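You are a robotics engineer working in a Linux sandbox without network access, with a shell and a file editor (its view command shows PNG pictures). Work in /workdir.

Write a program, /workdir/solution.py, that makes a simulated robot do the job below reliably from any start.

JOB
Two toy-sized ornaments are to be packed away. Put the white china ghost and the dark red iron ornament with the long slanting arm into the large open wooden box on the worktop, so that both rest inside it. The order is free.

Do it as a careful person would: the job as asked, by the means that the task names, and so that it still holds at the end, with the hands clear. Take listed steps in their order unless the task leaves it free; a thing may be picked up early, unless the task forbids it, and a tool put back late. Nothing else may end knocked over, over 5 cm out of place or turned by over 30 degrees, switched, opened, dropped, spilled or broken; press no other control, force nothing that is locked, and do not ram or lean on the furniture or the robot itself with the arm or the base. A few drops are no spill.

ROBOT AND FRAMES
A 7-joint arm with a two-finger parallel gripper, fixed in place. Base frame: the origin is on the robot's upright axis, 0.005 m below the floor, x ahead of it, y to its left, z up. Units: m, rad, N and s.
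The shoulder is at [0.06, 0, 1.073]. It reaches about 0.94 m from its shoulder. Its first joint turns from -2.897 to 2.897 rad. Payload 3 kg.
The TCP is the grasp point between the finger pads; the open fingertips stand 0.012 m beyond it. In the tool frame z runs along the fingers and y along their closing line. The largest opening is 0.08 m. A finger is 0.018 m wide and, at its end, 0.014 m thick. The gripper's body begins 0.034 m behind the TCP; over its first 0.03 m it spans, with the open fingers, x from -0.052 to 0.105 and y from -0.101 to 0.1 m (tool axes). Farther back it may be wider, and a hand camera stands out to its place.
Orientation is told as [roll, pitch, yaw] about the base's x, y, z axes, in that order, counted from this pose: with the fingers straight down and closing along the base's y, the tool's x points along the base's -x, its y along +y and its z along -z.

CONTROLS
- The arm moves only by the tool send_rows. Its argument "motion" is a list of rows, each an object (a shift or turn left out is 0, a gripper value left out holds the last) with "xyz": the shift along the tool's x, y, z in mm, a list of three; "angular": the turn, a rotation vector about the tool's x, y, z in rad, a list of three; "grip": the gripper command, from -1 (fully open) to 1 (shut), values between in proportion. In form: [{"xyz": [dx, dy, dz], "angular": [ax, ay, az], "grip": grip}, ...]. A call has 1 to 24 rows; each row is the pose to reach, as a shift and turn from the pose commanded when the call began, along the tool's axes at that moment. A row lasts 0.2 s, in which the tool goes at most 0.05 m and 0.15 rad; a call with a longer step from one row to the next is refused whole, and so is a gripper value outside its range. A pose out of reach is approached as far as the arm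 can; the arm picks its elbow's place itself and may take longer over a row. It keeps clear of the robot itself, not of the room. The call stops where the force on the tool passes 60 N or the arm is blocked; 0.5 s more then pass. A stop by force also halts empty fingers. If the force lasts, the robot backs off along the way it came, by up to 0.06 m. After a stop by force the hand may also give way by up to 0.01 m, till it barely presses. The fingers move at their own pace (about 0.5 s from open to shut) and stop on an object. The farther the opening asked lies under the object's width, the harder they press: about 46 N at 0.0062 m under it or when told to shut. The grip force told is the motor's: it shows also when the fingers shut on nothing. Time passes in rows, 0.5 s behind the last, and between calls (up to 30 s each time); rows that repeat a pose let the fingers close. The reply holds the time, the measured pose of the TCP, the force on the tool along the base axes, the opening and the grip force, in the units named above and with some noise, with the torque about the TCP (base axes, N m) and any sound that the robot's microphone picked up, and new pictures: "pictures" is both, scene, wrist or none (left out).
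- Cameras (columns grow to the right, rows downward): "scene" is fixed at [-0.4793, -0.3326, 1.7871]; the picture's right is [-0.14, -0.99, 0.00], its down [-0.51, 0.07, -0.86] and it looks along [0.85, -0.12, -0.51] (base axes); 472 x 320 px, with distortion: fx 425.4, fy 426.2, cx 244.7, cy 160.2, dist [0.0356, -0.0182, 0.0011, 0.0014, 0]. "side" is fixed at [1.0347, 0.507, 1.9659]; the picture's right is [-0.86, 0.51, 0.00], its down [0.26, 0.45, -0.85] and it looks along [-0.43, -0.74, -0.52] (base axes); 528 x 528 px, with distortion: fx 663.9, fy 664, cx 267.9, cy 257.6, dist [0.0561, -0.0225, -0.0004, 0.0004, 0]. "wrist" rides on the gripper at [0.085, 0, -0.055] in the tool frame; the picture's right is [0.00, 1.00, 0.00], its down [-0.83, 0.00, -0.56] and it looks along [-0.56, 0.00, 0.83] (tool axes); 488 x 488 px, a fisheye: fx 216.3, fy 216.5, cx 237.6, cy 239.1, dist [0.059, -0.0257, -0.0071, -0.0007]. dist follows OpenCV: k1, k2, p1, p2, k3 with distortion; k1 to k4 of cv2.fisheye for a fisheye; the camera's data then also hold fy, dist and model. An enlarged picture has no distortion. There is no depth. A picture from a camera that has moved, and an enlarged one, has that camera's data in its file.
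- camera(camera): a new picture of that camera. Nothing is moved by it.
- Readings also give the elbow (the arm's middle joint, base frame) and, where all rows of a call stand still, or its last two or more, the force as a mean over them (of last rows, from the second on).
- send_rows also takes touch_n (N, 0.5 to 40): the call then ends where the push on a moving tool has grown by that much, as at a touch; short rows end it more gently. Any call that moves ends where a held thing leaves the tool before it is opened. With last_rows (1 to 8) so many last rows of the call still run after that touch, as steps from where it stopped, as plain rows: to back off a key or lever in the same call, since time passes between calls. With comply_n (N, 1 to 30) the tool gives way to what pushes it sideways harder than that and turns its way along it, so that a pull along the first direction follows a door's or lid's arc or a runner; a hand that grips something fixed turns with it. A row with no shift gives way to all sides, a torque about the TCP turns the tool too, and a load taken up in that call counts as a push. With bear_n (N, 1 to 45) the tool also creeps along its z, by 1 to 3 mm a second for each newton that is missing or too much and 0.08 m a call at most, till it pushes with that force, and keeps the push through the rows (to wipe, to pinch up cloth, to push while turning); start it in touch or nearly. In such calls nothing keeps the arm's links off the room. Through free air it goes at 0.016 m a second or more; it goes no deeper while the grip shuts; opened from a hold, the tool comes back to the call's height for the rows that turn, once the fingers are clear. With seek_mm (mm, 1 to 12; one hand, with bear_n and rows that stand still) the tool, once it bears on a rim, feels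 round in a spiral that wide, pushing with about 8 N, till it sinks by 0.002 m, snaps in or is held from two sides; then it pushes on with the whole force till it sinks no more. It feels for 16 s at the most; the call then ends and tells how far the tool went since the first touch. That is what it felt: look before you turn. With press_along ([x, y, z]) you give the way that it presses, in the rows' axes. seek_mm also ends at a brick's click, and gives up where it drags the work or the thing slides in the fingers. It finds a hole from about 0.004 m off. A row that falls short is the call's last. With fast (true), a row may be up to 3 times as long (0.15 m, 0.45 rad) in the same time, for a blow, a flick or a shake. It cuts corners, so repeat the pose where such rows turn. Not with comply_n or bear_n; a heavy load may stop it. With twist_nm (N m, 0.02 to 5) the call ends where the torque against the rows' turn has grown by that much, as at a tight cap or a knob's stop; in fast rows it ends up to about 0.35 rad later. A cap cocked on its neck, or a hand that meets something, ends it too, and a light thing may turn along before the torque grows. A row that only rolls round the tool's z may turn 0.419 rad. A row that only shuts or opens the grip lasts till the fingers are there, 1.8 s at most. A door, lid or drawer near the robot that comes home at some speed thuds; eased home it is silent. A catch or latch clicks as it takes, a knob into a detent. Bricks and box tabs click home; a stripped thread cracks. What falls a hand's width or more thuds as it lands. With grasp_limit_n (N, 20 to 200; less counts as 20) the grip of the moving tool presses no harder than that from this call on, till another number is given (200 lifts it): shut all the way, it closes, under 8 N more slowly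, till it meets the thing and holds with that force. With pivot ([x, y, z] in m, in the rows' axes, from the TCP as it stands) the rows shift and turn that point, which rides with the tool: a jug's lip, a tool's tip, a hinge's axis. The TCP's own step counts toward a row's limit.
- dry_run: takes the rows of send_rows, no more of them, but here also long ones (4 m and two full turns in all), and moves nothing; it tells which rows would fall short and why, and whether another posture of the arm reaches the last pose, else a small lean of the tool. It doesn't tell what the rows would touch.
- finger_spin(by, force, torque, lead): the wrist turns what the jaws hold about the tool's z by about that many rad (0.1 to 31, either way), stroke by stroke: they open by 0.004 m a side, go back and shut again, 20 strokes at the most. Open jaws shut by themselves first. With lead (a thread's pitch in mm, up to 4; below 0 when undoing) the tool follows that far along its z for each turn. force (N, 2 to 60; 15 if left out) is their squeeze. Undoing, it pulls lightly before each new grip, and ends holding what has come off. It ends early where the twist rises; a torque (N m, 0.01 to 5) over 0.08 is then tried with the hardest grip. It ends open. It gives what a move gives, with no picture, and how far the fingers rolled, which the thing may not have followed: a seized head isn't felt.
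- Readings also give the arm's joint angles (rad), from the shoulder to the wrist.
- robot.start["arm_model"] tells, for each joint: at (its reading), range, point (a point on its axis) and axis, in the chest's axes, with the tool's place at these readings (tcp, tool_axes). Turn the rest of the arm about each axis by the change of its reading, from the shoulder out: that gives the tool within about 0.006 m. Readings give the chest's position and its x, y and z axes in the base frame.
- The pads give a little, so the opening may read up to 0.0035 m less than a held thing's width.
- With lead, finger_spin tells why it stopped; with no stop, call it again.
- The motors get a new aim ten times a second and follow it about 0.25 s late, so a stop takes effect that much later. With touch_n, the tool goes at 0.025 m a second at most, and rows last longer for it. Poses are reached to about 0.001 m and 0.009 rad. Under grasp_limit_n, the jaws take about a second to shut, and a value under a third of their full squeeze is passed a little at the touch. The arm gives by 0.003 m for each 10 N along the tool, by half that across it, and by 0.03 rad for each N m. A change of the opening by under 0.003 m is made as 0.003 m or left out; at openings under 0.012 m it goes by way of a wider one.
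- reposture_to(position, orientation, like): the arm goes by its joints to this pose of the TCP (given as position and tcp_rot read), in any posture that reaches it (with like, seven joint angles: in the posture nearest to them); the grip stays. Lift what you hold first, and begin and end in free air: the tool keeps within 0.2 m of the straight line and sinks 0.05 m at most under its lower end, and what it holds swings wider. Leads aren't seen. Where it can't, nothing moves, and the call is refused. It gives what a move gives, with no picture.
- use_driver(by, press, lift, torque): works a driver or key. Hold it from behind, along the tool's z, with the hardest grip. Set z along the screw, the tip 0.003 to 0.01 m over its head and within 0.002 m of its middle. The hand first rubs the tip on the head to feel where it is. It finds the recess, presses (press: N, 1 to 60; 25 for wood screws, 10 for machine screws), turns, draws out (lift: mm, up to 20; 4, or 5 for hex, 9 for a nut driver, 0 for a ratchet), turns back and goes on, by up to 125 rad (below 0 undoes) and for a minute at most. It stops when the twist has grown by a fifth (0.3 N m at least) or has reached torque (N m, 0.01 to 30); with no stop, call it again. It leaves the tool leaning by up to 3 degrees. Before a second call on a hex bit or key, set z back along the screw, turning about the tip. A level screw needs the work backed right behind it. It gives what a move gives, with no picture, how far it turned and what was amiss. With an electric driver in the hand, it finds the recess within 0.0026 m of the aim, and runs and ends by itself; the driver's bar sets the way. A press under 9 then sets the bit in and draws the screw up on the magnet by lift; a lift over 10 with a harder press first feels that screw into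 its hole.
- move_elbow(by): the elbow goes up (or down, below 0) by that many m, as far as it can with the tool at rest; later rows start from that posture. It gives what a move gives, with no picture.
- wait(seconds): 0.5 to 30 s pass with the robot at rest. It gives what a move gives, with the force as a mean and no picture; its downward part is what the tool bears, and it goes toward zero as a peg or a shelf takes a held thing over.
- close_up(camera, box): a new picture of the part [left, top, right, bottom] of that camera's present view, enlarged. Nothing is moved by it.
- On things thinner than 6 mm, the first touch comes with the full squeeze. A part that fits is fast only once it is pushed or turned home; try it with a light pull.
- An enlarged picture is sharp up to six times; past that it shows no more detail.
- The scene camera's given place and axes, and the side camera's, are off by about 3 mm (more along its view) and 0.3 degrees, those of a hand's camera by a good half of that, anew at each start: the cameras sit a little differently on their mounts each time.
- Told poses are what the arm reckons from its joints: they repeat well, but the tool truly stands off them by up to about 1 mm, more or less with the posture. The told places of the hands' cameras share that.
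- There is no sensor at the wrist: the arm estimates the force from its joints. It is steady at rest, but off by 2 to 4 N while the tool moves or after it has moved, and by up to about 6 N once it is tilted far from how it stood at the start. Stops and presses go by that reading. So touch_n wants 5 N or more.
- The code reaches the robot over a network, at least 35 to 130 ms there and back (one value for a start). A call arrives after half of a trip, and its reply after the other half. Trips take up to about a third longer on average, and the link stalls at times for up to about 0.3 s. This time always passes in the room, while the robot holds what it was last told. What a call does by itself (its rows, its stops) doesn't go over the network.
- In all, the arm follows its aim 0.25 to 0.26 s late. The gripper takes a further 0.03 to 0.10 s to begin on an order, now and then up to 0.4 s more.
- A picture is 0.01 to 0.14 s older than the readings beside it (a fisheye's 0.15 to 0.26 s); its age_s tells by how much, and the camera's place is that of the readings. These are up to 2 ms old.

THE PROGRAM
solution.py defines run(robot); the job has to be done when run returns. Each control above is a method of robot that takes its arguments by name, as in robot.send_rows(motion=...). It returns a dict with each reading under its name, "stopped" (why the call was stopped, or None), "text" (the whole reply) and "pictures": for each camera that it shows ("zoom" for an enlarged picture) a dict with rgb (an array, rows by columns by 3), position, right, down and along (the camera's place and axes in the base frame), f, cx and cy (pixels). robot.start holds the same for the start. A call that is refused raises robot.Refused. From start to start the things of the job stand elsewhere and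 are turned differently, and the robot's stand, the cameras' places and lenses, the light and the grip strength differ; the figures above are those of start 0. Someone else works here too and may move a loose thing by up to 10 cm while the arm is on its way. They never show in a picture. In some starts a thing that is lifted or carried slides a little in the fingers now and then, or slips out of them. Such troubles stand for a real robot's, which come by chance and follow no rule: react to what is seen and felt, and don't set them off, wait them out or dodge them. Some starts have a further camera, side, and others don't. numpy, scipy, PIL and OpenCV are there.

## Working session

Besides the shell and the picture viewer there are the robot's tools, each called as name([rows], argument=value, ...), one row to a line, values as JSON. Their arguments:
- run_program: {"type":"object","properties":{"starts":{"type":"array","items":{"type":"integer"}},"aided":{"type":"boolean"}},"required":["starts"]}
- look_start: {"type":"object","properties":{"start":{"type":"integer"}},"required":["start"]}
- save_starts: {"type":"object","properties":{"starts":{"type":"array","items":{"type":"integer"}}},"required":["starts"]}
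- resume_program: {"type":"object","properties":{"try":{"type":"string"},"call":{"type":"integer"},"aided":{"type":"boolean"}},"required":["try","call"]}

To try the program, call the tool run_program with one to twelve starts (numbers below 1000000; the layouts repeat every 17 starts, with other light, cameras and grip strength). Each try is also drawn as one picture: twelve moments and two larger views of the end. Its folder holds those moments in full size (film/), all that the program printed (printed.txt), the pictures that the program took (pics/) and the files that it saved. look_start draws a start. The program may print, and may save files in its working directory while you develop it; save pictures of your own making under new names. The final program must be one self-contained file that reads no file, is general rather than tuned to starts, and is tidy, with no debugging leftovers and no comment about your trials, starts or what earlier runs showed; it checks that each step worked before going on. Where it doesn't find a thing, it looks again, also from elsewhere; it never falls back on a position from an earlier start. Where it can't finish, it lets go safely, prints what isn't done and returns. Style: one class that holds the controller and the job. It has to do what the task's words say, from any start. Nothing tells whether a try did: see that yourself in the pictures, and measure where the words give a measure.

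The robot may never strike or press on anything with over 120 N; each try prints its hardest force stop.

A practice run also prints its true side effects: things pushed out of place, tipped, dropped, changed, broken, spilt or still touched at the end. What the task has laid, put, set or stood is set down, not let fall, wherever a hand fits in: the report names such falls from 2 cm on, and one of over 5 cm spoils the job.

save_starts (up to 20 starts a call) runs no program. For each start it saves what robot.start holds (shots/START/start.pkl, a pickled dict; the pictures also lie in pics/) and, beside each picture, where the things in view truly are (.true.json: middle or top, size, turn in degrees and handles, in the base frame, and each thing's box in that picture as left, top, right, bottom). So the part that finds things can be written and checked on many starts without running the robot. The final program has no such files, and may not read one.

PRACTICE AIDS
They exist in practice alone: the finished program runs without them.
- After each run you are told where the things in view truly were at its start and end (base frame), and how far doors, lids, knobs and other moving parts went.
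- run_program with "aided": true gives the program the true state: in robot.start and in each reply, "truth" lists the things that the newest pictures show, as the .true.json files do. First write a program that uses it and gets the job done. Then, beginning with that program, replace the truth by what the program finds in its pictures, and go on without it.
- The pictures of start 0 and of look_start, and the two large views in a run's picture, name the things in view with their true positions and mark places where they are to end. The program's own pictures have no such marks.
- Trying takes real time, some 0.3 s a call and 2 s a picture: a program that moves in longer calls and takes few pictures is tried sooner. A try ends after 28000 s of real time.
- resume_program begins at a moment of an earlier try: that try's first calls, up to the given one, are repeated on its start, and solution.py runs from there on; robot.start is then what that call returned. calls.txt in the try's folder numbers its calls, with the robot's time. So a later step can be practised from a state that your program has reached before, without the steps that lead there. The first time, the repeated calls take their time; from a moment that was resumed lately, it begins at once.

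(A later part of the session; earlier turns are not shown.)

```bash
cd /workdir/dev && sed -n 420,900p core.py
```

```text
        corners = shape["corners"] - shape["middle"]
        hull = ConvexHull(corners)
        downs = [np.array([0.0, 0.0, -1.0])]
        for facet, (*normal, offset) in sorted(zip(hull.simplices, hull.equations), key=lambda item: -item[1][3]):
            normal = np.array(normal)
            stable = np.linalg.lstsq(corners[facet].T, -offset * normal, rcond=None)[0].min() > -1e-6
            alike = [abs(normal[2] - down[2]) < 0.3 if shape["round"] else normal @ down > 0.95 for down in downs]
            if stable and -offset < 0.051 and not any(alike):
                downs.append(normal)
        turns = [Rotation.align_vectors([[0, 0, -1]], [down])[0].as_matrix() for down in downs]
        return np.array([cls.pose((0, 0, (corners @ down).max()) - turn @ shape["middle"], turn)
                         for down, turn in zip(downs, turns)])

    def middle(self, name, pose):
        return self.carry(pose, self.shapes[name]["middle"][None])[..., 0, :]

    def corners(self, name, pose):
        return self.carry(pose, self.shapes[name]["corners"])

    def support_height(self, points):
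        """The height of the surface under each of these points."""
        heights = np.full(len(points), self.kitchen[2, 3])
        tops = [(self.kitchen, self.MICROWAVE, self.MICROWAVE[5]), (self.tray, self.TRAY, self.TRAY_WALL),
                (self.box, self.BOX, self.BOX_WALL)]
        for frame, block, top in tops:
            x, y, _ = self.carry(np.linalg.inv(frame), points).T
            heights[(x > block[0]) & (x < block[1]) & (y > block[2]) & (y < block[3])] = frame[2, 3] + top
        return heights

    def screens(self, name):
        """The solids that can hide the named thing."""
        solids = self.solids()
        for other, pose in self.things.items():
            if other != name and pose is not None:
                spheres = self.shapes[other]["spheres"]
                solids.append((pose, np.repeat(spheres[:, :3], 2, 1) + 0.9 * spheres[:, 3:] * ([-1, 1] * 3)))
        return solids

    def silhouette(self, view, name, pose, window):
        parts = self.shapes[name]["parts"]
        pixels = self.project(view, self.corners(name, pose)) - (window[1].start, window[0].start)
        pixels = np.round(16 * pixels).astype(np.int32)
        mask = np.zeros(view["usable"][window].shape, np.uint8)
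        first = 0
        for part in parts:
            cv2.fillConvexPoly(mask, cv2.convexHull(pixels[first:first + len(part)]), 1, cv2.LINE_8, 4)
            first += len(part)
        return mask

    def surroundings(self, view, name, pose):
        """The picture's window round a thing, and which of its pixels nothing else hides."""
        eye, corners, distance = view["position"], self.corners(name, pose), self.distance(view, name, pose)
        pixels, border = self.project(view, corners), 6 + 0.025 * view["f"] / distance
        size = view["usable"].shape[::-1]
        left, top = np.clip(pixels.min(0) - border, 0, np.subtract(size, 4)).astype(int)
        right, bottom = np.clip(pixels.max(0) + border, (left + 4, top + 4), size).astype(int)
        window = slice(top, bottom), slice(left, right)
        rays = view["rays"][window][::2, ::2]
        to_ground = max(eye[2] - corners[:, 2].min() - 0.004, 0.01) / np.maximum(-rays[..., 2], 1e-6)
        ends = eye + rays * np.minimum(distance - 0.015, to_ground)[..., None]
        covered = self.hidden(eye, ends, self.screens(name), 0.0).astype(np.uint8)
        covered = cv2.resize(cv2.dilate(covered, np.ones((2, 2), np.uint8)), (right - left, bottom - top))
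        return window, view["usable"][window] & (covered == 0)

    def evidence(self, view, name, pose):
        """Like surroundings, and with a layer that tells each pixel's likeness to the thing (-1 to 1).

        It leans mostly on the colours found inside and outside of the outline, so the light does not matter.
        """
        window, clear = self.surroundings(view, name, pose)
        inside, shades = self.silhouette(view, name, pose, window) > 0, view["shades"][window]
        own, other = (gaussian_filter(np.bincount(part, minlength=np.prod(self.SHADES)).reshape(self.SHADES)
                                      / max(len(part), 1), 0.7).ravel()[shades]
                      for part in (shades[clear & inside], shades[clear & ~inside]))
        layer = 0.7 * (own - other) / (own + other + 1e-5) + 0.3 * view[name][window]
        return window, clear, (clear * layer).astype(np.float32)

    def distance(self, view, name, pose):
        return np.linalg.norm(self.middle(name, pose) - view["position"])

    def shows(self, view, name, pose):
        """Whether the view would show enough of a thing at this pose."""
        points = self.carry(pose, self.shapes[name]["spheres"][:, :3])
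        return (self.distance(view, name, pose) < self.FAR
                and self.in_sight(view, points, self.screens(name)).mean() >= self.ENOUGH_IN_SIGHT)

    def match(self, view, name, pose):
        """How well a patch of the thing's colour fills its outline at this pose and ends sharply there (0 to 1)."""
        window, clear, layer = self.evidence(view, name, pose)
        mask = self.silhouette(view, name, pose, window)
        reach = 2 + int(0.008 * view["f"] / self.distance(view, name, pose))
        inside = clear & (mask > 0)
        rim = clear & (cv2.dilate(mask, np.ones((2 * reach + 1,) * 2, np.uint8)) > mask)
        if min(inside.sum(), rim.sum()) < 80 or not self.shows(view, name, pose):
            return 0.0
        dy, dx = np.gradient(cv2.GaussianBlur(mask.astype(np.float32), (0, 0), 0.8))
        steep, edge = np.hypot(dx, dy) + 1e-9, (view["edges"][0][window] + view["edges"][1][window]) / 2
        along = (edge[..., 0] * (dx * dx - dy * dy) + edge[..., 1] * 2 * dx * dy) / steep
        return min(np.mean(layer[inside] > 0) - np.mean(layer[rim] > 0), 2 * np.mean(view[name][window][inside] > 0),
                   1.8 * along[clear].sum() / steep[clear].sum())

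    def fit_thing(self, views, name, pose, step, lift=False, tilt=False):
        """Refine a thing's place and heading, and if so told also its height and its tilt."""
        layers = []
        for view in views:
            window, _, layer = self.evidence(view, name, pose)
            layers.append((view, window, self.distance(view, name, pose) ** 2 * layer))
        middle = self.middle(name, pose)
        ray = self.unit((middle - views[-1]["position"] + 1e-6) * (1, 1, lift))
        across = self.unit(np.cross(ray, (0, 0, 1)))
        shifts = np.array([2 * ray, across, np.cross(ray, across)])
        spin, corners = not (self.shapes[name]["round"] and pose[2, 2] > 0.99), self.corners(name, pose)
        lowest = min(self.support_height(corners).min() - 0.006, corners[:, 2].min() - 1e-6)

        def moved(values):
            return self.pose(middle + values[..., :3] @ shifts, self.turn(values[..., 3:])) @ self.pose(-middle) @ pose

        def score(trials):
            return np.array([-np.inf if self.corners(name, trial)[:, 2].min() < lowest else
                             sum(np.vdot(layer, self.silhouette(view, name, trial, window))
                                 for view, window, layer in layers) for trial in moved(trials)])

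        steps = step * np.array([1, 1, lift, 20 * tilt, 20 * tilt, 12 * spin])
        return moved(self.climb(score, np.zeros(6), steps, 3)[0])

    def follow(self, view, name, pose):
        """Refine a thing's pose in a new view; gives it with its match."""
        near = self.distance(view, name, pose) < self.NEAR
        for step in (0.005, 0.002):
            pose = self.fit_thing([view], name, pose, step, near)
        return pose, self.match(view, name, pose)

    def settle(self, name, pose):
        """This pose raised or lowered onto the surface under it."""
        drop = self.support_height(self.middle(name, pose)[None])[0] - self.corners(name, pose)[:, 2].min()
        return self.pose((0, 0, drop)) @ pose

    def credible(self, view, name, pose):
        """Whether a thing found at this pose would rest on something, over the worktop and well within the picture."""
        inward = self.carry(np.linalg.inv(self.kitchen), [self.middle(name, pose)])[0, 0]
        gap = self.gaps_to_solids(self.corners(name, pose), self.screens(name)).min()
        return (inward > self.WORKTOP[0] and abs(gap) < 0.015
                and self.in_sight(view, self.corners(name, pose), []).mean() > 0.8)

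    def search(self, view, name):
        """Likely resting poses of the thing on the worktop, on the microwave or in the box, with their matches."""
        shape = self.shapes[name]
        places = self.carry(self.kitchen, self.grid(np.arange(-0.15, 0.46, 0.012), np.arange(-0.56, 1.2, 0.012), 0))
        places[:, 2] = self.support_height(places)
        places = places[np.linalg.norm(places - view["position"], axis=1) < self.FAR]
        places = places[self.in_sight(view, places + (0, 0, 0.055), self.screens(name))]
        if not len(places):
            return []
        middles = places + (0, 0, 0.04)
        rays = self.unit(middles - view["position"])
        across = self.unit(np.cross(rays, (0.01, 0, 1)))
        angles = np.linspace(0, 2 * np.pi, 12, endpoint=False)[:, None, None]
        halo = middles + shape["radius"] * (np.cos(angles) * across + np.sin(angles) * np.cross(rays, across))
        colour = np.maximum(view[name], 0).astype(np.float32)
        around = self.sample(colour, self.project(view, halo)).mean(0)
        promise = self.sample(cv2.GaussianBlur(colour, (0, 0), 4), self.project(view, middles)) - around
        keep = np.argsort(-promise)[:min(300, np.sum(promise > 0.15))]
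        index, yaw = self.grid(keep, np.radians(np.arange(0, 360, 12))).T
        index, fits = index.astype(int), []
        for rest in shape["rests"] if len(keep) else ():
            poses = self.level_pose(np.c_[places[index], yaw]) @ rest
            scores = self.sample(colour, self.project(view, self.carry(poses, shape["spheres"][:, :3]))).mean(-1)
            scores -= around[index]
            for _ in range(4):
                best = np.argmax(scores)
                if scores[best] < 0.25:
                    break
                pose = self.fit_thing([view], name, poses[best], 0.008)
                if self.credible(view, name, pose):
                    fits.append((pose, self.match(view, name, pose)))
                close = np.linalg.norm(places[index] - places[index[best]], axis=1) < 0.05
                scores[close & ((shape["round"] and rest[2, 2] > 0.99) | (np.cos(yaw - yaw[best]) > 0.5))] = -np.inf
        return sorted(fits, key=lambda fit: -fit[1])

    def tumble(self, view, name, pose):
        """Poses of any attitude, with their matches, for the patch of colour that this pose fits only roughly."""
        distance, middle = self.distance(view, name, pose), self.shapes[name]["middle"]
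        column, row = np.clip(self.project(view, self.middle(name, pose)), 0, np.subtract(view["usable"].shape, 1))
        reach = 1.3 * self.shapes[name]["radius"] * view["f"] / distance
        window = tuple(slice(int(max(centre - reach, 0)), int(centre + reach)) for centre in (row, column))
        labels = cv2.connectedComponents((view[name][window] > 0).astype(np.uint8))[1]
        overlaps = np.bincount(labels[self.silhouette(view, name, pose, window) > 0], minlength=2)
        patch, rays, trials = labels == 1 + np.argmax(overlaps[1:]), view["rays"][window], []
        aim = self.unit(rays[patch].sum(0))
        for turn in Rotation.random(200 if self.shapes[name]["round"] else 1500, random_state=0).as_matrix():
            trial = self.pose(view["position"] + distance * aim - turn @ middle, turn)
            mask = self.silhouette(view, name, trial, window) > 0
            scale = np.sqrt((mask.sum() + 1) / (patch.sum() + 1))
            if 0.7 < scale < 1.3:
                trial[:3, 3] += distance * (scale * (2 * aim - self.unit(rays[mask].sum(0))) - aim)
                trials.append((np.sum(patch != self.silhouette(view, name, trial, window)), trial))
        for _, trial in sorted(trials, key=lambda trial: trial[0])[:8]:
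            for step in (0.008, 0.005, 0.002):
                trial = self.fit_thing([view], name, trial, step, True, True)
            if self.credible(view, name, trial):
                yield trial, self.match(view, name, trial)

    def locate(self, view, name):
        """The thing's best pose in this view with its match: near its last one, or elsewhere, or leaning."""
        last, fits = self.things[name], [(None, 0.0)]
        if last is not None and self.shows(view, name, last):
            pose, quality = self.follow(view, name, last)
            if self.distance(view, name, last) < self.CLOSE:  # too near for a search, and in the hand's shadow
                return pose, quality + 0.15
            fits.append((pose, quality))
        if fits[-1][1] < self.SURE_MATCH:
            fits += [self.follow(view, name, pose) for pose, _ in self.search(view, name)[:3]]
        pose, quality = max(fits, key=lambda fit: fit[1])
        if 0.2 < quality < self.SURE_MATCH and self.distance(view, name, pose) < self.CLEAR:
            fits += [(trial, match - 0.1) for trial, match in self.tumble(view, name, pose) if match > self.SURE_MATCH]
        return max(fits, key=lambda fit: fit[1])

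    # ------------------------------------------------------------------ the arm's model

    def build_arm(self, model, chest):
        """Joint axes and link offsets with every joint at zero."""
        axes, points = self.unit(np.array(model["axis"])), np.array(model["point"] + [model["tcp"]]) + chest
        tool = np.array(model["tool_axes"]).T
        for joint, angle in enumerate(model["at"]):
            back = self.turn(-angle * axes[joint])
            points[joint + 1:] = points[joint] + (points[joint + 1:] - points[joint]) @ back.T
            axes[joint + 1:], tool = axes[joint + 1:] @ back.T, back @ tool
        self.axes, self.offsets, self.tool_turn = axes, np.diff(points, axis=0, prepend=0), tool
        self.limits = np.array(model["range"]).T + [[0.1], [-0.1]]
        self.limits[0, 1], self.limits[:, 3] = -1.15, (0.6, 2.8)  # the elbow stays bent, and out of the stand

    def frames(self, joints):
        """Poses of the seven links and of the tool."""
        turns = self.turn(joints[..., None] * self.axes)
        links = self.pose(self.offsets, np.concatenate(
            [turns, np.broadcast_to(self.tool_turn, turns.shape[:-3] + (1, 3, 3))], -3))
        for link in range(1, 8):
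            links[..., link, :, :] = links[..., link - 1, :, :] @ links[..., link, :, :]
        return links

    def solve(self, goals, joints, rounds):
        """Joint angles for tool poses by least joint motion, as the arm itself moves; and which are reached."""
        joints = np.array(joints, float)
        for left in range(rounds, -1, -1):
            frames = self.frames(joints)
< truncated 2 characters >          tool = frames[:, 7]
            twist = Rotation.from_matrix(goals[:, :3, :3] @ tool[:, :3, :3].swapaxes(1, 2)).as_rotvec()
            error = np.c_[goals[:, :3, 3] - tool[:, :3, 3], 0.3 * twist]
            if not left:
                return joints, np.linalg.norm(error, axis=1) < 0.002
            axes = np.einsum("nlij,lj->nli", frames[:, :7, :3, :3], self.axes)
            effect = np.concatenate([np.cross(axes, tool[:, None, :3, 3] - frames[:, :7, :3, 3]), 0.3 * axes], -1)
            step = (effect @ np.linalg.solve(effect.swapaxes(1, 2) @ effect + 2e-4 * np.eye(6), error[..., None]))[..., 0]
            step /= np.maximum(1, np.abs(step).max(1, keepdims=True) / 0.4)
            joints = np.clip(joints + step, *self.limits)

    def joints(self):
        return np.array(self.state["joint angles"])

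    def hand(self, opening=MAX_OPENING):
        """Spheres (x, y, z, radius) round the fingers, the gripper, its camera and the wrist, in the tool frame."""
        gap = opening / 2
        return np.r_[self.grid(0, (-gap - 0.008, gap + 0.008), (0.003, -0.009), 0.0095),
                     self.grid(0, (-gap - 0.015, gap + 0.015), -0.024, 0.013),
                     self.grid((-0.012, 0.012), np.linspace(-0.092, 0.092, 6), -0.044, 0.01),
                     self.grid(0, np.linspace(-0.082, 0.082, 7), -0.055, 0.022),
                     self.grid(0, np.linspace(-0.072, 0.072, 5), -0.084, 0.034),
                     self.grid(0, 0, (-0.125, -0.165, -0.205, -0.245), 0.05),
                     [(0, 0.08, -0.115, 0.022), (0, -0.06, -0.118, 0.034), (0.085, 0, -0.058, 0.024),
                      (0.055, 0, -0.082, 0.016), (-0.03, 0, -0.063, 0.028)]]

    def gap_to_thing(self, centres, radii, name, pose):
        spheres = self.shapes[name]["spheres"]
        others = self.carry(pose, spheres[:, :3])
        squares = (centres ** 2).sum(-1)[..., None] - 2 * centres @ others.T + (others ** 2).sum(-1)
        return ((np.sqrt(np.maximum(squares, 0)) - spheres[:, 3]).min(-1) - radii).min(-1)

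    def clearance(self, centres, radii, ignore=None):
        """The least distance of each set of spheres from the room, the stand, the box and the ornaments."""
        solids = self.solids() + [(self.kitchen, self.KEEP_OUT), (np.eye(4), self.STAND)]
        if self.sought not in (*self.sightings, self.held, ignore):
            solids.append((self.kitchen, self.HAUNTS))
        elif self.things["ghost"] is None:
            solids.append((self.kitchen, self.HAUNTS[:1]))
        least = (self.gaps_to_solids(centres, solids) - radii).min(-1)
        for name, pose in self.things.items():
            if pose is not None and name not in (ignore, self.held):
                least = np.minimum(least, self.gap_to_thing(centres, radii, name, pose))
        return least

    def hand_clearance(self, tools, spheres, ignore=None):
        return self.clearance(self.carry(tools, spheres[:, :3]), spheres[:, 3], ignore)

    def working_clearance(self, tools, opening, name):
        """The clearance of a hand that feels its way to a thing: the fingers may come nearer than the rest."""
        hand = self.hand(opening)
        return np.minimum(3 * self.hand_clearance(tools, hand[:6], name) + self.TOO_TIGHT,
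                          self.hand_clearance(tools, hand[6:], name) - 0.002)

    def link_clearance(self, frames):
        centres = np.concatenate([self.carry(frames[..., link, :, :], np.array(spheres)[:, :3])
                                  for link, spheres in self.LINKS.items()], -2)
        return self.clearance(centres, np.concatenate(list(self.LINKS.values()))[:, 3]) - 0.005

    @classmethod
    def risk(cls, clearance):
        """The cost of coming this near to something."""
        return 8 * np.maximum(0, 1 - clearance / cls.ROOMY) ** 2 + np.where(
            clearance < cls.TOO_TIGHT, cls.UNFIT * (1 + 100 * (cls.TOO_TIGHT - clearance)), 0)

    # ------------------------------------------------------------------ planning

    def strain(self, lines, joints):
        """The cost for the arm of following lines of tool poses from these joint angles, and where it ends."""
        course, reached = [joints], True
        for step in range(lines.shape[1]):
            joints, there = self.solve(lines[:, step], joints, 4)
            course.append(joints)
            reached = reached & there
        course = np.stack(course, 1)
        slack = np.minimum(course - self.limits[0], self.limits[1] - course).min(1)
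        cost = 3 * (np.maximum(0, 1 - slack / 0.35) ** 2).sum(1) + self.UNFIT * ~reached
        cost += 2 * np.maximum(0, np.abs(course[:, -1] - course[:, 0]).max(1) - 0.6)
        return cost + self.risk(self.link_clearance(self.frames(course)).min(1)), joints

    def postures(self, lines, near):
        """For each line of tool poses: the cost of the best posture to follow it in, and its first joint angles."""
        wrists = lines[:, 0, :3, 3] - 0.2 * lines[:, 0, :3, 2] - self.offsets[0]
        seeds = [np.tile(near, (len(lines), 1))]
        for swing, roll in itertools.product((-0.7, 0.0, 0.7), (0.6, -2.2)):
            seeds.append(np.tile([swing, -0.1, -swing, 1.8, 0.0, 1.3, roll], (len(lines), 1)))
            seeds[-1][:, 0] += np.arctan2(wrists[:, 1], wrists[:, 0])
        repeated = np.tile(lines, (len(seeds), 1, 1, 1))
        joints, reached = self.solve(repeated[:, 0], np.concatenate(seeds), 18)
        costs = np.full(len(joints), 10.0 * self.UNFIT)
        if reached.any():
            costs[reached] = self.strain(repeated[reached], joints[reached])[0]
        costs += 0.5 * np.linalg.norm((joints - near) * (1, 1, 1, 1, 0.7, 0.7, 0.5), axis=1)
        best = costs.reshape(len(seeds), -1).argmin(0) * len(lines) + np.arange(len(lines))
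        return costs[best], joints[best]

    def grasp_line(self, grasps):
        """Tool poses of the approach to a grasp and of the lift after it."""
        approach = [grasps @ self.pose((0, 0, -back)) for back in np.linspace(self.STANDOFF, 0, 4)]
        return np.stack(approach + [self.pose((0, 0, self.LIFT)) @ grasps], -3)

    def grasp_risk(self, name, grasps, width, opening):
        lines = self.grasp_line(grasps)
        lifted = self.pose((0, 0, self.LIFT)) @ self.things[name]
        load = self.hand_clearance(lifted, self.shapes[name]["spheres"], name)
        going = self.working_clearance(lines[:, :4], opening, name).min(1, initial=1.0)
        leaving = self.working_clearance(lines[:, 4], width, name)
        return self.risk(np.minimum(going, leaving)) + self.UNFIT * (load < -0.02)

    def ways(self, leans, bearing_step):
        """Directions of approach, with how far each leans from straight down."""
        lean, bearing = np.radians(self.grid(leans, np.arange(0, 360, bearing_step))).T
        return np.c_[np.sin(lean) * np.cos(bearing), np.sin(lean) * np.sin(bearing), -np.cos(lean)], lean

    def variety(self, name, tools):
        """Costs for these tool poses that keep an attempt that failed from being made over and over."""
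        costs = self.random.uniform(0, 0.5 * self.setbacks[name], len(tools))
        for tool in self.blocked:
            costs += self.UNFIT * (self.shift(tools, tool) < 0.035)
        return costs

    def grasps(self, name):
        """Groups of grasps that suit the thing as it lies, room or no room: (tool poses, costs, width, opening)."""
        pose, shape = self.things[name], self.shapes[name]
        ways, lean = self.ways(np.arange(3, 80, 9), 15)
        for handle, (spare, depth, grip_cost), side in itertools.product(shape["handles"], self.GRIPS, (1, -1)):
            middle, axis, width, handle_cost, limit = handle
            middle, closing = self.carry(pose, [middle])[0], side * self.unit(np.cross(ways, pose[:3, :3] @ axis))
            tools = self.pose(middle + depth * ways, np.stack([np.cross(closing, ways), closing, ways], -1))
            opening = min(width + spare, self.MAX_OPENING)
            hand, fingers = self.hand(opening), self.hand(width + 0.012)[:6]
            fits = self.gap_to_thing(self.carry(self.grasp_line(tools)[:, :4], hand[:, :3]), hand[:, 3], name, pose)
            shuts = self.gap_to_thing(self.carry(tools, fingers[:, :3]), fingers[:, 3], name, pose)
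            sound = (fits.min(1) > 0.002) & (shuts > 0) & (np.abs(closing @ pose[:3, :3] @ limit) <= 1)
            lever = np.linalg.norm((middle - self.middle(name, pose))[:2])
            costs = handle_cost + grip_cost + 40 * lever + 1.5 * lean ** 2 + 2 * closing[:, 2] ** 2
            yield tools[sound], costs[sound], width, opening

    def grasp_choices(self, name):
        """Grasps that the hand has room for and the arm reaches, as (cost, tool pose, jaws, joints), best first."""
        groups = [(tools, costs + self.grasp_risk(name, tools, *jaws), np.tile(jaws, (len(tools), 1)))
                  for tools, costs, *jaws in self.grasps(name)]
        grasps, costs, jaws = map(np.concatenate, zip(*groups))
        costs += self.variety(name, grasps)
        keep = np.argsort(costs)[:min(360, np.sum(costs < self.UNFIT))]
        if not len(keep):
            return []
        strain, joints = self.postures(self.grasp_line(grasps[keep]), self.joints())
        choices = zip(costs[keep] + strain, grasps[keep], jaws[keep], joints)
        return sorted((choice for choice in choices if choice[0] < self.UNFIT), key=lambda choice: choice[0])

    def set_down_line(self, tools):
        """Tool poses from above the box down to a set-down, and of the retreat after it."""
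        down = [self.pose((0, 0, height)) @ tools for height in np.linspace(self.HOVER, 0, 4)]
        return np.stack(down + [tools @ self.pose((0, 0, -back * self.STANDOFF)) for back in (0.5, 1.0)], -3)

    def set_down_risk(self, name, hold, opening, tools):
        lines, spheres = self.set_down_line(tools), self.shapes[name]["spheres"]
        x, y, _ = np.moveaxis(np.abs(self.carry(np.linalg.inv(self.box) @ tools @ hold, spheres[:, :3])), -1, 0)
        room = (np.minimum(self.BOX[1] - x, self.BOX[3] - y) - self.BOX_WALL - spheres[:, 3]).min(-1)
        for other, pose in self.things.items():
            if other != name and pose is not None:
                centres = self.carry(lines[:, 1:4] @ hold, spheres[:, :3])
                room = np.minimum(room, self.gap_to_thing(centres, spheres[:, 3], other, pose).min(1))
        costs = self.risk(room)
        fit = costs < self.UNFIT
        costs[fit] += self.risk(self.hand_clearance(lines[fit], self.hand(opening), name).min(1, initial=1.0))
        return costs

    def plan_set_down(self, name, hold, opening, pose, near):
        """The best set-down in the box of a thing held like this, as (cost, tool pose, joint angles).

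        A thing that was leaning at its pose is set down on the nearest side that it can rest on.
        """
        up, ups = pose[2, :3], self.shapes[name]["rests"][:, 2, :3].copy()
        if self.shapes[name]["round"]:
            ups[:, :2] = np.linalg.norm(ups[:, :2], axis=1, keepdims=True) * self.unit(up[:2] + 1e-9)
        for side in ups[np.argsort(-ups @ up)[:3]]:
            attitude = pose[:3, :3] @ self.turn(self.unit(np.cross(side, up)) * np.arccos(min(side @ up, 1)))
            plan = self.place_in_box(name, hold, opening, attitude, near)
            if plan[0] < self.UNFIT or side @ up > 0.97:
                break
        return plan

    def place_in_box(self, name, hold, opening, attitude, near):
        places = self.grid(np.linspace(-0.15, 0.15, 11), np.linspace(-0.09, 0.09, 7), self.BOX_WALL,
                           np.radians(np.arange(0, 360, 15)))
        rest = self.pose((0, 0, 0), self.box[:3, :3].T @ attitude)
        rest[:3, 3] = (*-self.middle(name, rest)[:2], -self.corners(name, rest)[:, 2].min())
        tools = self.box @ self.level_pose(places) @ rest @ np.linalg.inv(hold)
        costs = self.set_down_risk(name, hold, opening, tools) + self.variety(name, tools)
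        if not any(self.inside(other) for other in self.things if other != name):
            costs += 25 * np.maximum(0, 0.11 - np.abs(places[:, 0]))
        reach = np.linalg.norm(tools[:, :3, 3] - 0.2 * tools[:, :3, 2] - self.offsets[0], axis=1)
        order = np.argsort(costs + 20 * np.maximum(0, np.abs(reach - 0.52) - 0.1))
        keep = np.concatenate([order[places[order, 3] == yaw][:4] for yaw in np.unique(places[:, 3])])
        keep = keep[costs[keep] < self.UNFIT]
        if not len(keep):
            return self.UNFIT, None, None
        strain, joints = self.postures(self.set_down_line(tools[keep]), near)
        best = np.argmin(costs[keep] + strain)
        return costs[keep][best] + strain[best], tools[keep][best], joints[best]

    def plan_grasp(self, name):
        """The best grasp from which the thing can also be set down in the box, or None."""
        pose, tried, least, best = self.things[name], [], self.UNFIT, None
        for cost, grasp, (width, opening), joints in self.grasp_choices(name):
            if len(tried) >= 10 or (len(tried) >= 4 and least < tried[0][0] + 4):
                break
            key = np.r_[grasp[2, :3], 10 * (grasp[:3, 3] - pose[:3, 3])]
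            if all(np.linalg.norm(key - other) > 0.12 for _, other in tried):
                tried.append((cost, key))
                cost += self.plan_set_down(name, np.linalg.inv(grasp) @ pose, opening, pose, joints)[0]
                if cost < least:
                    least, best = cost, (grasp, width, opening, joints)
        return best

    def good_shifts(self, name):
        """The level shifts that leave room for most grasps and keep the thing from every edge, with their costs."""
        pose, spheres = self.things[name], self.shapes[name]["spheres"]
        length, bearing = self.grid((0.035, 0.07), np.radians(np.arange(0, 360, 20))).T
        headings = np.c_[np.cos(bearing), np.sin(bearing), 0 * bearing]
        shifts, middle = length[:, None] * headings, self.middle(name, pose)
        centres = self.carry(self.pose(shifts[:, None] * np.linspace(0, 1, 5)[:, None]) @ pose, spheres[:, :3])
        gaps = self.clearance(centres[..., None, :], spheres[:, 3:], name)
        beyond = middle + shifts + 0.04 * headings
        inward = self.carry(np.linalg.inv(self.kitchen), beyond)[:, 0]
        shifts = shifts[(gaps > np.minimum(gaps[:, :1], 0) - 0.003).all((1, 2))
                        & (self.support_height(beyond) > self.support_height(middle[None]) - 0.02)
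                        & ((inward > self.WORKTOP[0] + 0.08) | (headings @ self.kitchen[:3, 0] > 0.3))]
        room = np.full(len(shifts), 0.01)
        for tools, _, _, opening in self.grasps(name):
            gaps = self.working_clearance(self.pose(shifts)[:, None] @ tools[::5], opening, name)
            room += np.exp(np.minimum(0, gaps - self.TOO_TIGHT) / 0.004).sum(1)
        keep = np.argsort(-room)[:16]
        return zip(shifts[keep], 5 * np.log(room.max(initial=0) / room[keep]))
```

```bash
cd /workdir/dev && sed -n 900,1372p core.py
```

```text
        return zip(shifts[keep], 5 * np.log(room.max(initial=0) / room[keep]))

    def nudge_choices(self, name, shift):
        """Tool poses with the shut fingertips behind the thing, as low as may be, to give it this shift; and costs."""
        pose, spheres, hand = self.things[name], self.shapes[name]["spheres"], self.hand(0.0)
        sphere, slope = self.grid(np.arange(len(spheres)), np.radians((0, 30, 50))).T
        centres, radii = self.carry(pose, spheres[sphere.astype(int), :3]), spheres[sphere.astype(int), 3]
        tips = centres - np.outer((radii + 0.02) * np.cos(slope), self.unit(shift))
        tips[:, 2] += (radii + 0.008) * np.sin(slope)
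        offset = tips - self.middle(name, pose)
        costs = 3 * slope + 40 * np.abs(np.cross(offset, self.unit(shift))[:, 2]) + 30 * offset[:, 2]
        keep = self.clearance(tips[:, None], 0.01, name) > 0

        ways, lean = self.ways((3, 22, 44), 45)
        closing = self.unit(np.cross(ways, (1, 0.1, 0)))
        rolls = self.turn(self.grid(0, 0, np.radians(np.arange(0, 360, 45))))
        turns = np.stack([np.cross(closing, ways), closing, ways], -1) @ rolls[:, None]
        tools = self.pose(tips[keep, None, None] - 0.003 * ways, turns)
        costs = costs[keep, None, None] + 2 * lean + 0.5 * self.risk(self.working_clearance(tools, 0.0, name))
        costs += self.UNFIT * (self.gap_to_thing(self.carry(tools, hand[:, :3]), hand[:, 3], name, pose) < 0)
        return tools.reshape(-1, 4, 4), costs.ravel()

    def plan_nudge(self, name):
        """Tool poses that push a hemmed-in thing into the open, and the joint angles for the first."""
        pose, hand, least, best = self.things[name], self.hand(0.0), self.UNFIT / 2, None
        for shift, shift_cost in self.good_shifts(name):
            tools, costs = self.nudge_choices(name, shift)
            costs += self.variety(name, tools)
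            keep = np.argsort(costs)[:min(60, np.sum(costs + shift_cost < least))]
            if not len(keep):
                continue
            lines = self.grasp_line(tools[keep])[:, :4]
            early = self.gap_to_thing(self.carry(lines, hand[:, :3]), hand[:, 3], name, pose).min(1) < 0
            lines = np.concatenate([lines, self.pose(shift) @ lines[:, [3, 1]]], 1)
            tight = self.working_clearance(lines, 0.0, name).min(1) < self.TOO_TIGHT
            strain, joints = self.postures(lines, self.joints())
            costs = shift_cost + costs[keep] + strain + self.UNFIT * (early | tight)
            if costs.min() < least:
                least, best = costs.min(), (lines[np.argmin(costs)], joints[np.argmin(costs)])
        if not best:
            raise RuntimeError(f"the hand can get at the {name} neither to take it nor to push it")
        return best

    def plan_route(self, goal):
        """Joint angles to pass on a clear way to the goal; a held thing stays level, low and off the edge."""
        start = self.joints()
        spheres = self.hand(self.state["width"])
        if self.held:
            load = self.shapes[self.held]["spheres"]
            spheres = np.r_[spheres, np.c_[self.carry(self.hold, load[:, :3]), load[:, 3]]]
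        shares = np.linspace(0, 1, 11)[1:, None]
        up = self.tool()[2, :3]

        def cost(vias):
            stops = np.concatenate([np.tile(start, (len(vias), 1, 1)), vias, np.tile(goal, (len(vias), 1, 1))], 1)
            legs = np.diff(stops, axis=1)
            frames = self.frames((stops[:, :-1, None] + legs[:, :, None] * shares).reshape(len(vias), -1, 7))
            tools = frames[:, :, 7]
            gaps = np.minimum(self.hand_clearance(tools, spheres), self.link_clearance(frames))
            gone = np.linalg.norm(tools[..., :3, 3] - self.tool()[:3, 3], axis=-1)
            gaps += np.maximum(0, self.TOO_TIGHT + 0.002 - present) * (gone < 0.06)
            total = 3 * np.minimum(self.risk(gaps - 0.01), 12).mean(1) + self.risk(gaps.min(1))
            total += 0.5 * np.linalg.norm(legs, axis=2).sum(1)
            toll = np.full(gaps.shape, 3.0)
            if self.held:
                middles = self.middle(self.held, tools @ self.hold)
                inward = self.carry(np.linalg.inv(self.kitchen), middles)[..., 0]
                toll += 25 * (middles[..., 2] - self.support_height(middles.reshape(-1, 3)).reshape(gaps.shape))
                toll += 120 * np.maximum(0, self.WORKTOP[0] + 0.18 - inward)
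                total += 15 * (1 - tools[..., 2, :3] @ up).max(1)
            return total + (toll[:, 1:] * np.linalg.norm(np.diff(tools[..., :3, 3], axis=1), axis=2)).sum(1)

        here = self.frames(start)
        present = min(self.hand_clearance(here[7], spheres), self.link_clearance(here))
        vias = np.linspace(start, goal, 4)[1:3]
        best = cost(vias[None])[0]
        for spread in (0.05, 0.1, 0.04, 0.02, 0.2, 0.1, 0.05, 0.3, 0.1, 0.05, 0.03, 0.02):
            if spread == 0.2 and best < 15 and not self.held:
                break
            seeds = vias + self.random.normal(0, 2 * spread, (50, 1, 7))
            poses = np.tile(self.frames(vias)[:, 7], (50, 1, 1, 1))
            poses[..., :3, 3] += self.random.normal(0, 0.7 * spread, (50, 1, 3))
            poses[..., :3, 3] += self.random.normal(0, 0.7 * spread, (50, 2, 3))
            if self.held:
                poses[..., :3, :3] = self.turn(np.cross(poses[..., :3, :3] @ up, (0, 0, 1))) @ poses[..., :3, :3]
            else:
                poses[..., :3, :3] = self.turn(self.random.normal(0, 1.5 * spread, (50, 2, 3))) @ poses[..., :3, :3]
            trials = self.solve(poses.reshape(-1, 4, 4), seeds.reshape(-1, 7), 6)[0].reshape(-1, 2, 7)
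            costs = cost(trials)
            if costs.min() < best:
                vias, best = trials[np.argmin(costs)], costs.min()
        if best >= self.UNFIT:
            raise RuntimeError("no clear way for the arm")
        return [*vias, goal]

    def plan_look(self, target, distance):
        """Joint angles from which the hand's camera sees this point, from a side it was not yet seen from."""
        pitch, yaw, scale = self.grid((-0.5, -0.25, 0, 0.25, 0.5), np.radians(np.arange(0, 360, 20)),
                                      (0.75, 1.0, 1.25)).T
        turns = self.turn(np.outer(yaw, (0, 0, 1))) @ self.turn(np.outer(pitch, (0, 1, 0))) @ self.FINGERS_DOWN
        rays = turns @ self.SIGHT_LINE
        eyes = target - distance * scale[:, None] * rays
        tools = self.pose(eyes - turns @ self.CAMERA, turns)
        patch = target + self.grid((-0.04, 0.04), (-0.04, 0.04), 0)
        costs = self.risk(self.hand_clearance(tools, self.hand()) - 0.02) + 3 * np.abs(scale - 1) + pitch ** 2
        costs += 10 * self.hidden(eyes[:, None], patch, self.solids()).mean(1)
        for earlier, eye in self.looked[-8:]:
            if np.linalg.norm(earlier - target) < 0.1:
                costs += 4 * np.exp(-np.sum((eyes - eye) ** 2, axis=1) / (0.5 * distance) ** 2)
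        keep = np.argsort(costs)[:90]
        strain, joints = self.postures(tools[keep, None], self.joints())
        best = np.argmin(costs[keep] + strain)
        if costs[keep][best] + strain[best] >= self.UNFIT:
            raise RuntimeError("no clear place to look from")
        self.looked.append((target, eyes[keep][best]))
        return joints[best]

    # ------------------------------------------------------------------ moving

    def command(self, control, **arguments):
        """Call a control of the robot, keep its readings and notice when a held thing is gone."""
        try:
            self.state = control(**arguments)
        except self.robot.Refused as refusal:
            raise RuntimeError(f"the robot refused a move: {refusal}") from refusal
        name = self.held
        if name:
            self.things[name] = self.tool() @ self.hold
            if not self.gripping():
                self.held, self.things[name] = None, self.settle(name, self.things[name])
                raise RuntimeError(f"the {name} slipped out of the fingers")
        return self.state["stopped"]

    @staticmethod
    def attempt(action, *arguments):
        """Try something that the job can go on without; whether it worked."""
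        try:
            action(*arguments)
        except RuntimeError as trouble:
            print(f"Setback: {trouble}.")
            return False
        return True

    def gripping(self):
        return self.state["width"] > self.EMPTY and self.state["grasp_force"] > 5

    def travel(self, goal):
        """Go to these joint angles, in legs short enough to keep to the planned way."""
        if np.abs(goal - self.joints()).max() < 0.02:
            return
        for stop in self.plan_route(goal):
            legs = int(np.abs(stop - self.joints()).max() / 0.7) + 1
            for joints in np.linspace(self.joints(), stop, legs + 1)[1:]:
                tool = self.frames(joints)[7]
                angles = Rotation.from_matrix(tool[:3, :3] @ self.FINGERS_DOWN).as_euler("xyz")
                stopped = self.command(self.robot.reposture_to, position=tool[:3, 3].tolist(),
                                       orientation=angles.tolist(), like=joints.tolist())
                if stopped:
                    raise RuntimeError(f"the arm was stopped on its way: {stopped}")

    def slide(self, goal, speed, **options):
        """Move the tool straight to a pose at about this speed; tells why it stopped early, if it did."""
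        change = np.linalg.inv(self.tool()) @ goal
        shift, twist = change[:3, 3], Rotation.from_matrix(change[:3, :3]).as_rotvec()
        duration = max(np.linalg.norm(shift) / speed, np.linalg.norm(twist) / 0.4)
        shares = np.linspace(0, 1, int(np.clip(np.ceil(duration / self.ROW_TIME), 1, 24)) + 1)[1:]
        if "touch_n" not in options:
            shares = (shares + shares ** 2 * (3 - 2 * shares)) / 2
        rows = [{"xyz": (1000 * share * shift).tolist(), "angular": (share * twist).tolist()} for share in shares]
        return self.command(self.robot.send_rows, motion=rows, **options)

    def grip(self, *openings):
        rows = [{"grip": float(np.clip(1 - 2 * opening / self.MAX_OPENING, -1, 1))} for opening in openings]
        self.command(self.robot.send_rows, motion=rows)

    # ------------------------------------------------------------------ looking

    def go_and_face(self, target, distance):
        """Point the hand's camera at this target, with the fingers wide open."""
        self.travel(self.plan_look(target, distance))
        if self.state["width"] < self.MAX_OPENING - 0.005:
            self.grip(self.MAX_OPENING)

    def fixed_views(self):
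        return [self.prepare(self.robot.camera(camera=name)["pictures"][name])
                for name in self.robot.start["pictures"] if name != "wrist"]

    def hand_view(self):
        self.command(self.robot.wait, seconds=0.5)
        return self.prepare(self.robot.camera(camera="wrist")["pictures"]["wrist"])

    def find_kitchen(self):
        """Find the kitchen, if need be with the hand raised and turned; gives the views that showed it."""
        views = [self.prepare(picture) for picture in self.robot.start["pictures"].values()]
        for twist in (0.5, -1.0, None):
            self.kitchen, support = self.fit_kitchen(views, self.guess_kitchen(views))
            if support >= self.GOOD_EDGES:
                return views
            if twist:
                self.slide(self.pose((0, 0, 0.03)) @ self.tool() @ self.level_pose((0, 0, 0, twist)), 0.02, touch_n=10)
                views = [self.hand_view()] + self.fixed_views()
        raise RuntimeError("the worktop was not found")

    def find_room(self):
        """Find the kitchen and the box, and refine both from nearer by."""
        views = self.find_kitchen()
        self.tray, self.box = self.kitchen @ self.pose(self.TRAY_SEAT), self.search_box(views)[0]
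        for along in (0.2, 0.5, 0.3, 0.7):
            self.attempt(self.go_and_face, self.carry(self.kitchen, [(0.1, along, 0.08)])[0], 0.45)
            view = self.hand_view()
            self.kitchen = self.fit_kitchen(views + [view] * 2, [self.kitchen])[0]
            self.tray, self.box[2, 3] = self.kitchen @ self.pose(self.TRAY_SEAT), self.kitchen[2, 3]
            if self.update_box(view):
                return self.update_things(view)
        raise RuntimeError("the box was not found")

    def rim_in_sight(self, view, pose, block):
        rim = self.edges(block, 0.05)[:, :3]
        return self.in_sight(view, self.carry(pose, rim[rim[:, 2] == block[5]]), self.solids()[:1]).mean()

    def update_box(self, view):
        """Follow the box in a hand view, or search for it with all cameras; whether it was well seen."""
        share = self.rim_in_sight(view, self.box, self.BOX)
        if share < self.ENOUGH_IN_SIGHT / 2:
            return False
        pose, support = self.fit_container([view], self.BOX, self.BOX_WALL, [self.box])
        if support < self.GOOD_EDGES or self.shift(pose, self.box) > 0.012:
            pose, support = self.search_box([view] + self.fixed_views())
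        elif share < self.ENOUGH_IN_SIGHT:
            return False
        if support >= self.GOOD_EDGES:
            self.box = pose
        return support >= self.GOOD_EDGES and share >= self.ENOUGH_IN_SIGHT

    def update_tray(self, view):
        """Find the light tray anew in a hand view from nearby, as a falling ornament can shift it."""
        near = np.linalg.norm(self.tray[:3, 3] - view["position"]) < self.CLEAR
        if near and self.rim_in_sight(view, self.tray, self.TRAY) > 0.9 and view["position"][2] > self.tray[2, 3] + 0.1:
            slips = np.arange(-0.06, 0.061, 0.005)
            guesses = self.guess_container([view], self.TRAY, self.grid(slips, slips, 0, 6 * slips) + (*self.TRAY_SEAT, 0))
            pose, support = self.fit_container([view], self.TRAY, self.TRAY_WALL, [self.tray] + guesses)
            if support >= self.GOOD_EDGES:
                self.tray = pose

    def update_things(self, view):
        """Locate each thing that should be in view or is sought; one that has not moved is fitted to two views."""
        for name, last in self.things.items():
            missing = name == self.sought and name not in self.sightings
            expected = last is not None and self.shows(view, name, last) and self.distance(view, name, last) < 0.5
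            if name == self.held or not (missing or expected):
                continue
            earlier = self.sightings.pop(name, None)
            pose, quality = self.locate(view, name)
            if quality < self.FAIR_MATCH:
                continue
            if earlier and self.shift(pose, last) < 0.04 and self.distance(view, name, pose) < self.NEAR:
                leaning = np.abs(self.shapes[name]["rests"][:, 2, 2] - pose[2, 2]).min() > 1e-6
                both = self.fit_thing([earlier, view], name, pose, 0.003, True, leaning)
                if self.match(view, name, both) > self.match(view, name, pose) - 0.05:
                    pose = both
            self.things[name], self.sightings[name] = pose, view

    def look(self):
        view = self.hand_view()
        self.update_box(view)
        self.update_tray(view)
        self.update_things(view)

    def rise(self):
        """Raise the hand, as far as it has room, over wherever the sought thing may be."""
        tools, hand = self.pose(self.grid(0, 0, np.arange(0, 0.25, 0.02))) @ self.tool(), self.hand(self.state["width"])
        gaps = self.hand_clearance(tools, hand, self.sought)
        over = (self.gaps_to_solids(self.carry(tools, hand[:, :3]), [(self.kitchen, self.HAUNTS)]) - hand[:, 3]).min(1)
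        step = np.argmax((over > 0.02) | np.r_[gaps[1:] < min(gaps[0], 0.012) - 0.002, True])
        if step and self.strain(tools[None, 1:step + 1], self.joints()[None])[0] < self.UNFIT:
            self.slide(tools[step], 0.05, touch_n=15)

    def find(self, name):
        """Look till the thing is seen from nearby: where it was last, and then at one place after another."""
        places = list(self.carry(self.kitchen, [(0.11, -0.12, 0.36), (0.05, 0.2, 0.05), (0.3, 0.15, 0.05),
                                                (-0.09, -0.25, 0.05), (0.3, 0.6, 0.05), (0.0, 0.75, 0.05)]))
        places.insert(2, self.box[:3, 3] + (0, 0, 0.1))
        if name == "iron":
            places.append(places.pop(0))
        places.insert(0, places[0])
        if self.things[name] is not None:
            places = [self.middle(name, self.things[name])] * 2 + places
        if name not in self.sightings:
            self.rise()
        for place in places:
            if name in self.sightings:
                if self.distance(self.sightings[name], name, self.things[name]) < self.CLEAR:
                    return
                place = self.middle(name, self.things[name])
            if self.attempt(self.go_and_face, place, 0.3):
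                self.look()
        if name not in self.sightings:
            raise RuntimeError(f"the {name} was not found")

    # ------------------------------------------------------------------ the job

    def inside(self, name):
        """Whether the thing was seen resting on the box's floor, all of it within the walls."""
        if name not in self.sightings:
            return False
        x, y, z = self.carry(np.linalg.inv(self.box), self.corners(name, self.things[name])).T
        return np.abs(x).max() < self.BOX[1] and np.abs(y).max() < self.BOX[3] and z.min() < self.BOX_WALL + 0.015

    def seen_grasp(self, name, hold, planned, tolerance):
        """Look, and give the tool pose that takes the thing this way where it is now."""
        self.look()
        if name not in self.sightings:
            raise RuntimeError(f"the {name} is no longer where it was")
        grasp = self.things[name] @ np.linalg.inv(hold)
        if self.shift(grasp, planned) > tolerance:
            raise RuntimeError(f"the {name} is not where the hand expected it")
        return grasp

    def pick(self, name, grasp, width, opening, joints):
        """Close in on the thing in two steps, looking before each, then grip it and lift it."""
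        hold = np.linalg.inv(grasp) @ self.things[name]
        self.opening = opening
        if opening < self.MAX_OPENING:
            self.grip(opening)
        self.travel(joints)
        for back, tolerance in ((self.STANDOFF / 2, 0.03), (0.0, 0.015)):
            grasp = self.seen_grasp(name, hold, grasp, tolerance)
            strain = self.strain(self.grasp_line(grasp[None]), self.joints()[None])[0]
            if self.grasp_risk(name, grasp[None], width, opening) + strain >= 1.3 * self.UNFIT:
                raise RuntimeError(f"the {name} needs another grasp")
            if self.slide(grasp @ self.pose((0, 0, -back)), 0.025, touch_n=8):
                self.blocked.append(grasp)
                if self.shift(self.tool(), grasp) > 0.007:
                    raise RuntimeError(f"the hand touched something on its way to the {name}")
        self.seen_grasp(name, hold, grasp, 0.035)
        self.things[name] = grasp @ hold
        del self.sightings[name]
        self.grip(width + 0.012, width + 0.006, width)
        self.grip(0.0, 0.0)
        if abs(self.state["width"] - width) > 0.012 or not self.gripping():
            raise RuntimeError(f"the fingers did not close on the {name} as they should")
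        self.held, self.hold, self.origin = name, np.linalg.inv(self.tool()) @ self.things[name], self.things[name]
        stopped = self.slide(self.pose((0, 0, self.LIFT)) @ self.tool(), 0.05)
        self.origin_joints = self.joints()
        if stopped:
            self.put_back()
            raise RuntimeError(f"the {name} could not be lifted")

    def nudge(self, name):
        """Push a thing that cannot be gripped where it is out into the open."""
        line, joints = self.plan_nudge(name)
        place = np.linalg.inv(line[3]) @ self.things[name]
        self.opening = 0.0
        self.grip(0.0)
        self.travel(joints)
        self.seen_grasp(name, place, line[3], 0.02)
        del self.sightings[name]
        self.slide(line[3], 0.025, touch_n=6)
        shift = line[4, :3, 3] - line[3, :3, 3]
        self.blocked.append(line[3])
        if self.shift(self.tool(), line[3]) < 0.012:
            self.slide(self.pose(shift) @ self.tool(), 0.02, touch_n=15)
        self.slide(self.tool() @ self.pose((0, 0, -self.STANDOFF)), 0.05)

    def put(self, name):
        """Carry the held thing over a free place in the box, check that place and set it down there."""
        cost, planned, joints = self.plan_set_down(name, self.hold, self.opening, self.origin, self.joints())
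        if cost >= self.UNFIT:
            raise RuntimeError(f"no clear place for the {name} in the box")
        place = np.linalg.inv(self.box) @ planned
        self.travel(joints)
        self.look()
        aim = self.box @ place
        line = self.set_down_line(aim[None])
        cost = self.set_down_risk(name, self.hold, self.opening, aim[None]) + self.strain(line, self.joints()[None])[0]
        if self.shift(aim, planned) > 0.04 or cost[0] >= self.UNFIT:
            raise RuntimeError(f"the place for the {name} has changed")
        if self.shift(line[0, 0], self.tool()) > 0.01:
            self.slide(line[0, 0], 0.06)
        self.set_down(aim)

    def set_down(self, aim):
        """Lower the held thing to about this tool pose, till it is felt to rest, and let go of it."""
        name, above = self.held, self.tool()
        if not self.slide(self.pose((0, 0, 0.025)) @ aim, 0.025, touch_n=10):
            for _ in range(3):
                height = self.tool()[2, 3]
                self.slide(self.pose((0, 0, -0.02)) @ aim, 0.01, touch_n=5)
                if self.tool()[2, 3] < aim[2, 3] + 0.012 or self.tool()[2, 3] > height - 0.003:
                    break
        if self.tool()[2, 3] > aim[2, 3] + 0.035:
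            self.slide(above, 0.05)
            raise RuntimeError(f"the {name} met something on its way down")
        self.held, width = None, self.state["width"]
        self.grip(width + 0.004, width + 0.012)
        self.grip(self.opening)
        self.slide(self.tool() @ self.pose((0, 0, -self.STANDOFF)), 0.06)

    def put_back(self):
        """Set the held thing down where it was taken from or, failing that, right under the hand."""
        if self.attempt(self.travel, self.origin_joints):
            self.attempt(self.set_down, self.origin @ np.linalg.inv(self.hold))
        if self.held:
            self.set_down(self.settle(self.held, self.things[self.held]) @ np.linalg.inv(self.hold))

    def free_hand(self):
        """After a setback: open the empty hand, and draw it back where it is near something and has room."""
        if self.state["width"] < self.opening - 0.005:
            self.grip(self.opening)
        tool = self.tool()
        ways = np.array([tool @ self.pose((0, 0, -0.08)), self.pose((0, 0, 0.06)) @ tool, tool])
        hand = self.hand(self.opening)
        gaps = self.hand_clearance(ways, hand, self.sought)
        if self.things[self.sought] is not None:
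            centres = self.carry(ways, hand[:, :3])
            gaps = np.minimum(gaps, self.gap_to_thing(centres, hand[:, 3], self.sought, self.things[self.sought]))
        costs = self.strain(ways[:, None], np.tile(self.joints(), (3, 1)))[0] + self.risk(gaps) + (0, 3, 3)
        if gaps[2] < self.ROOMY and np.argmin(costs) < 2:
            self.slide(ways[np.argmin(costs)], 0.025, touch_n=15)

    def confirm(self):
        """Look into the box with the hand well clear; whether both things are seen resting in it."""
        self.go_and_face(self.box[:3, 3] + (0, 0, 0.1), 0.32)
        self.look()
        return all(map(self.inside, self.things))

    def pack(self, name):
        """Bring one thing into the box, from wherever the job stands."""
        self.sought = name
        if not self.held:
            self.find(name)
            if self.inside(name):
                return
            plan = self.plan_grasp(name)
            if not plan:
                return self.nudge(name)
            self.pick(name, *plan)
        self.put(name)
        self.look()

    def recover(self, name, last_chance):
        """Count a setback, and get the hand ready for another attempt or for the end."""
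        self.setbacks[name] += 1
        self.sightings.pop(name, None)
        if self.held and (last_chance or self.setbacks[name] % 3 == 0):
            self.attempt(self.put_back)
        if not self.held:
            self.attempt(self.free_hand)

    def run(self):
        try:
            self.find_room()
        except RuntimeError as trouble:
            print(f"Not done: {trouble}, so nothing was packed.")
            return
        for step in range(self.MAX_STEPS, 0, -1):
            left = [name for name in self.things if not self.inside(name)]
            name = self.held or min(left or self.things, key=lambda name: self.setbacks[name] // 3)
            try:
                if left:
                    self.pack(name)
                elif self.confirm():
                    print("Both ornaments rest in the box.")
                    return
            except RuntimeError as trouble:
                print(f"Setback: {trouble}.")
                self.recover(name, step <= 2)
        left = [f"the {name} was not seen in the box" for name in self.things if not self.inside(name)]
        print(f"Not done: {' and '.join(left) or 'the last check of the box failed'}.")


def run(robot):
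    Packer(robot).run()
```

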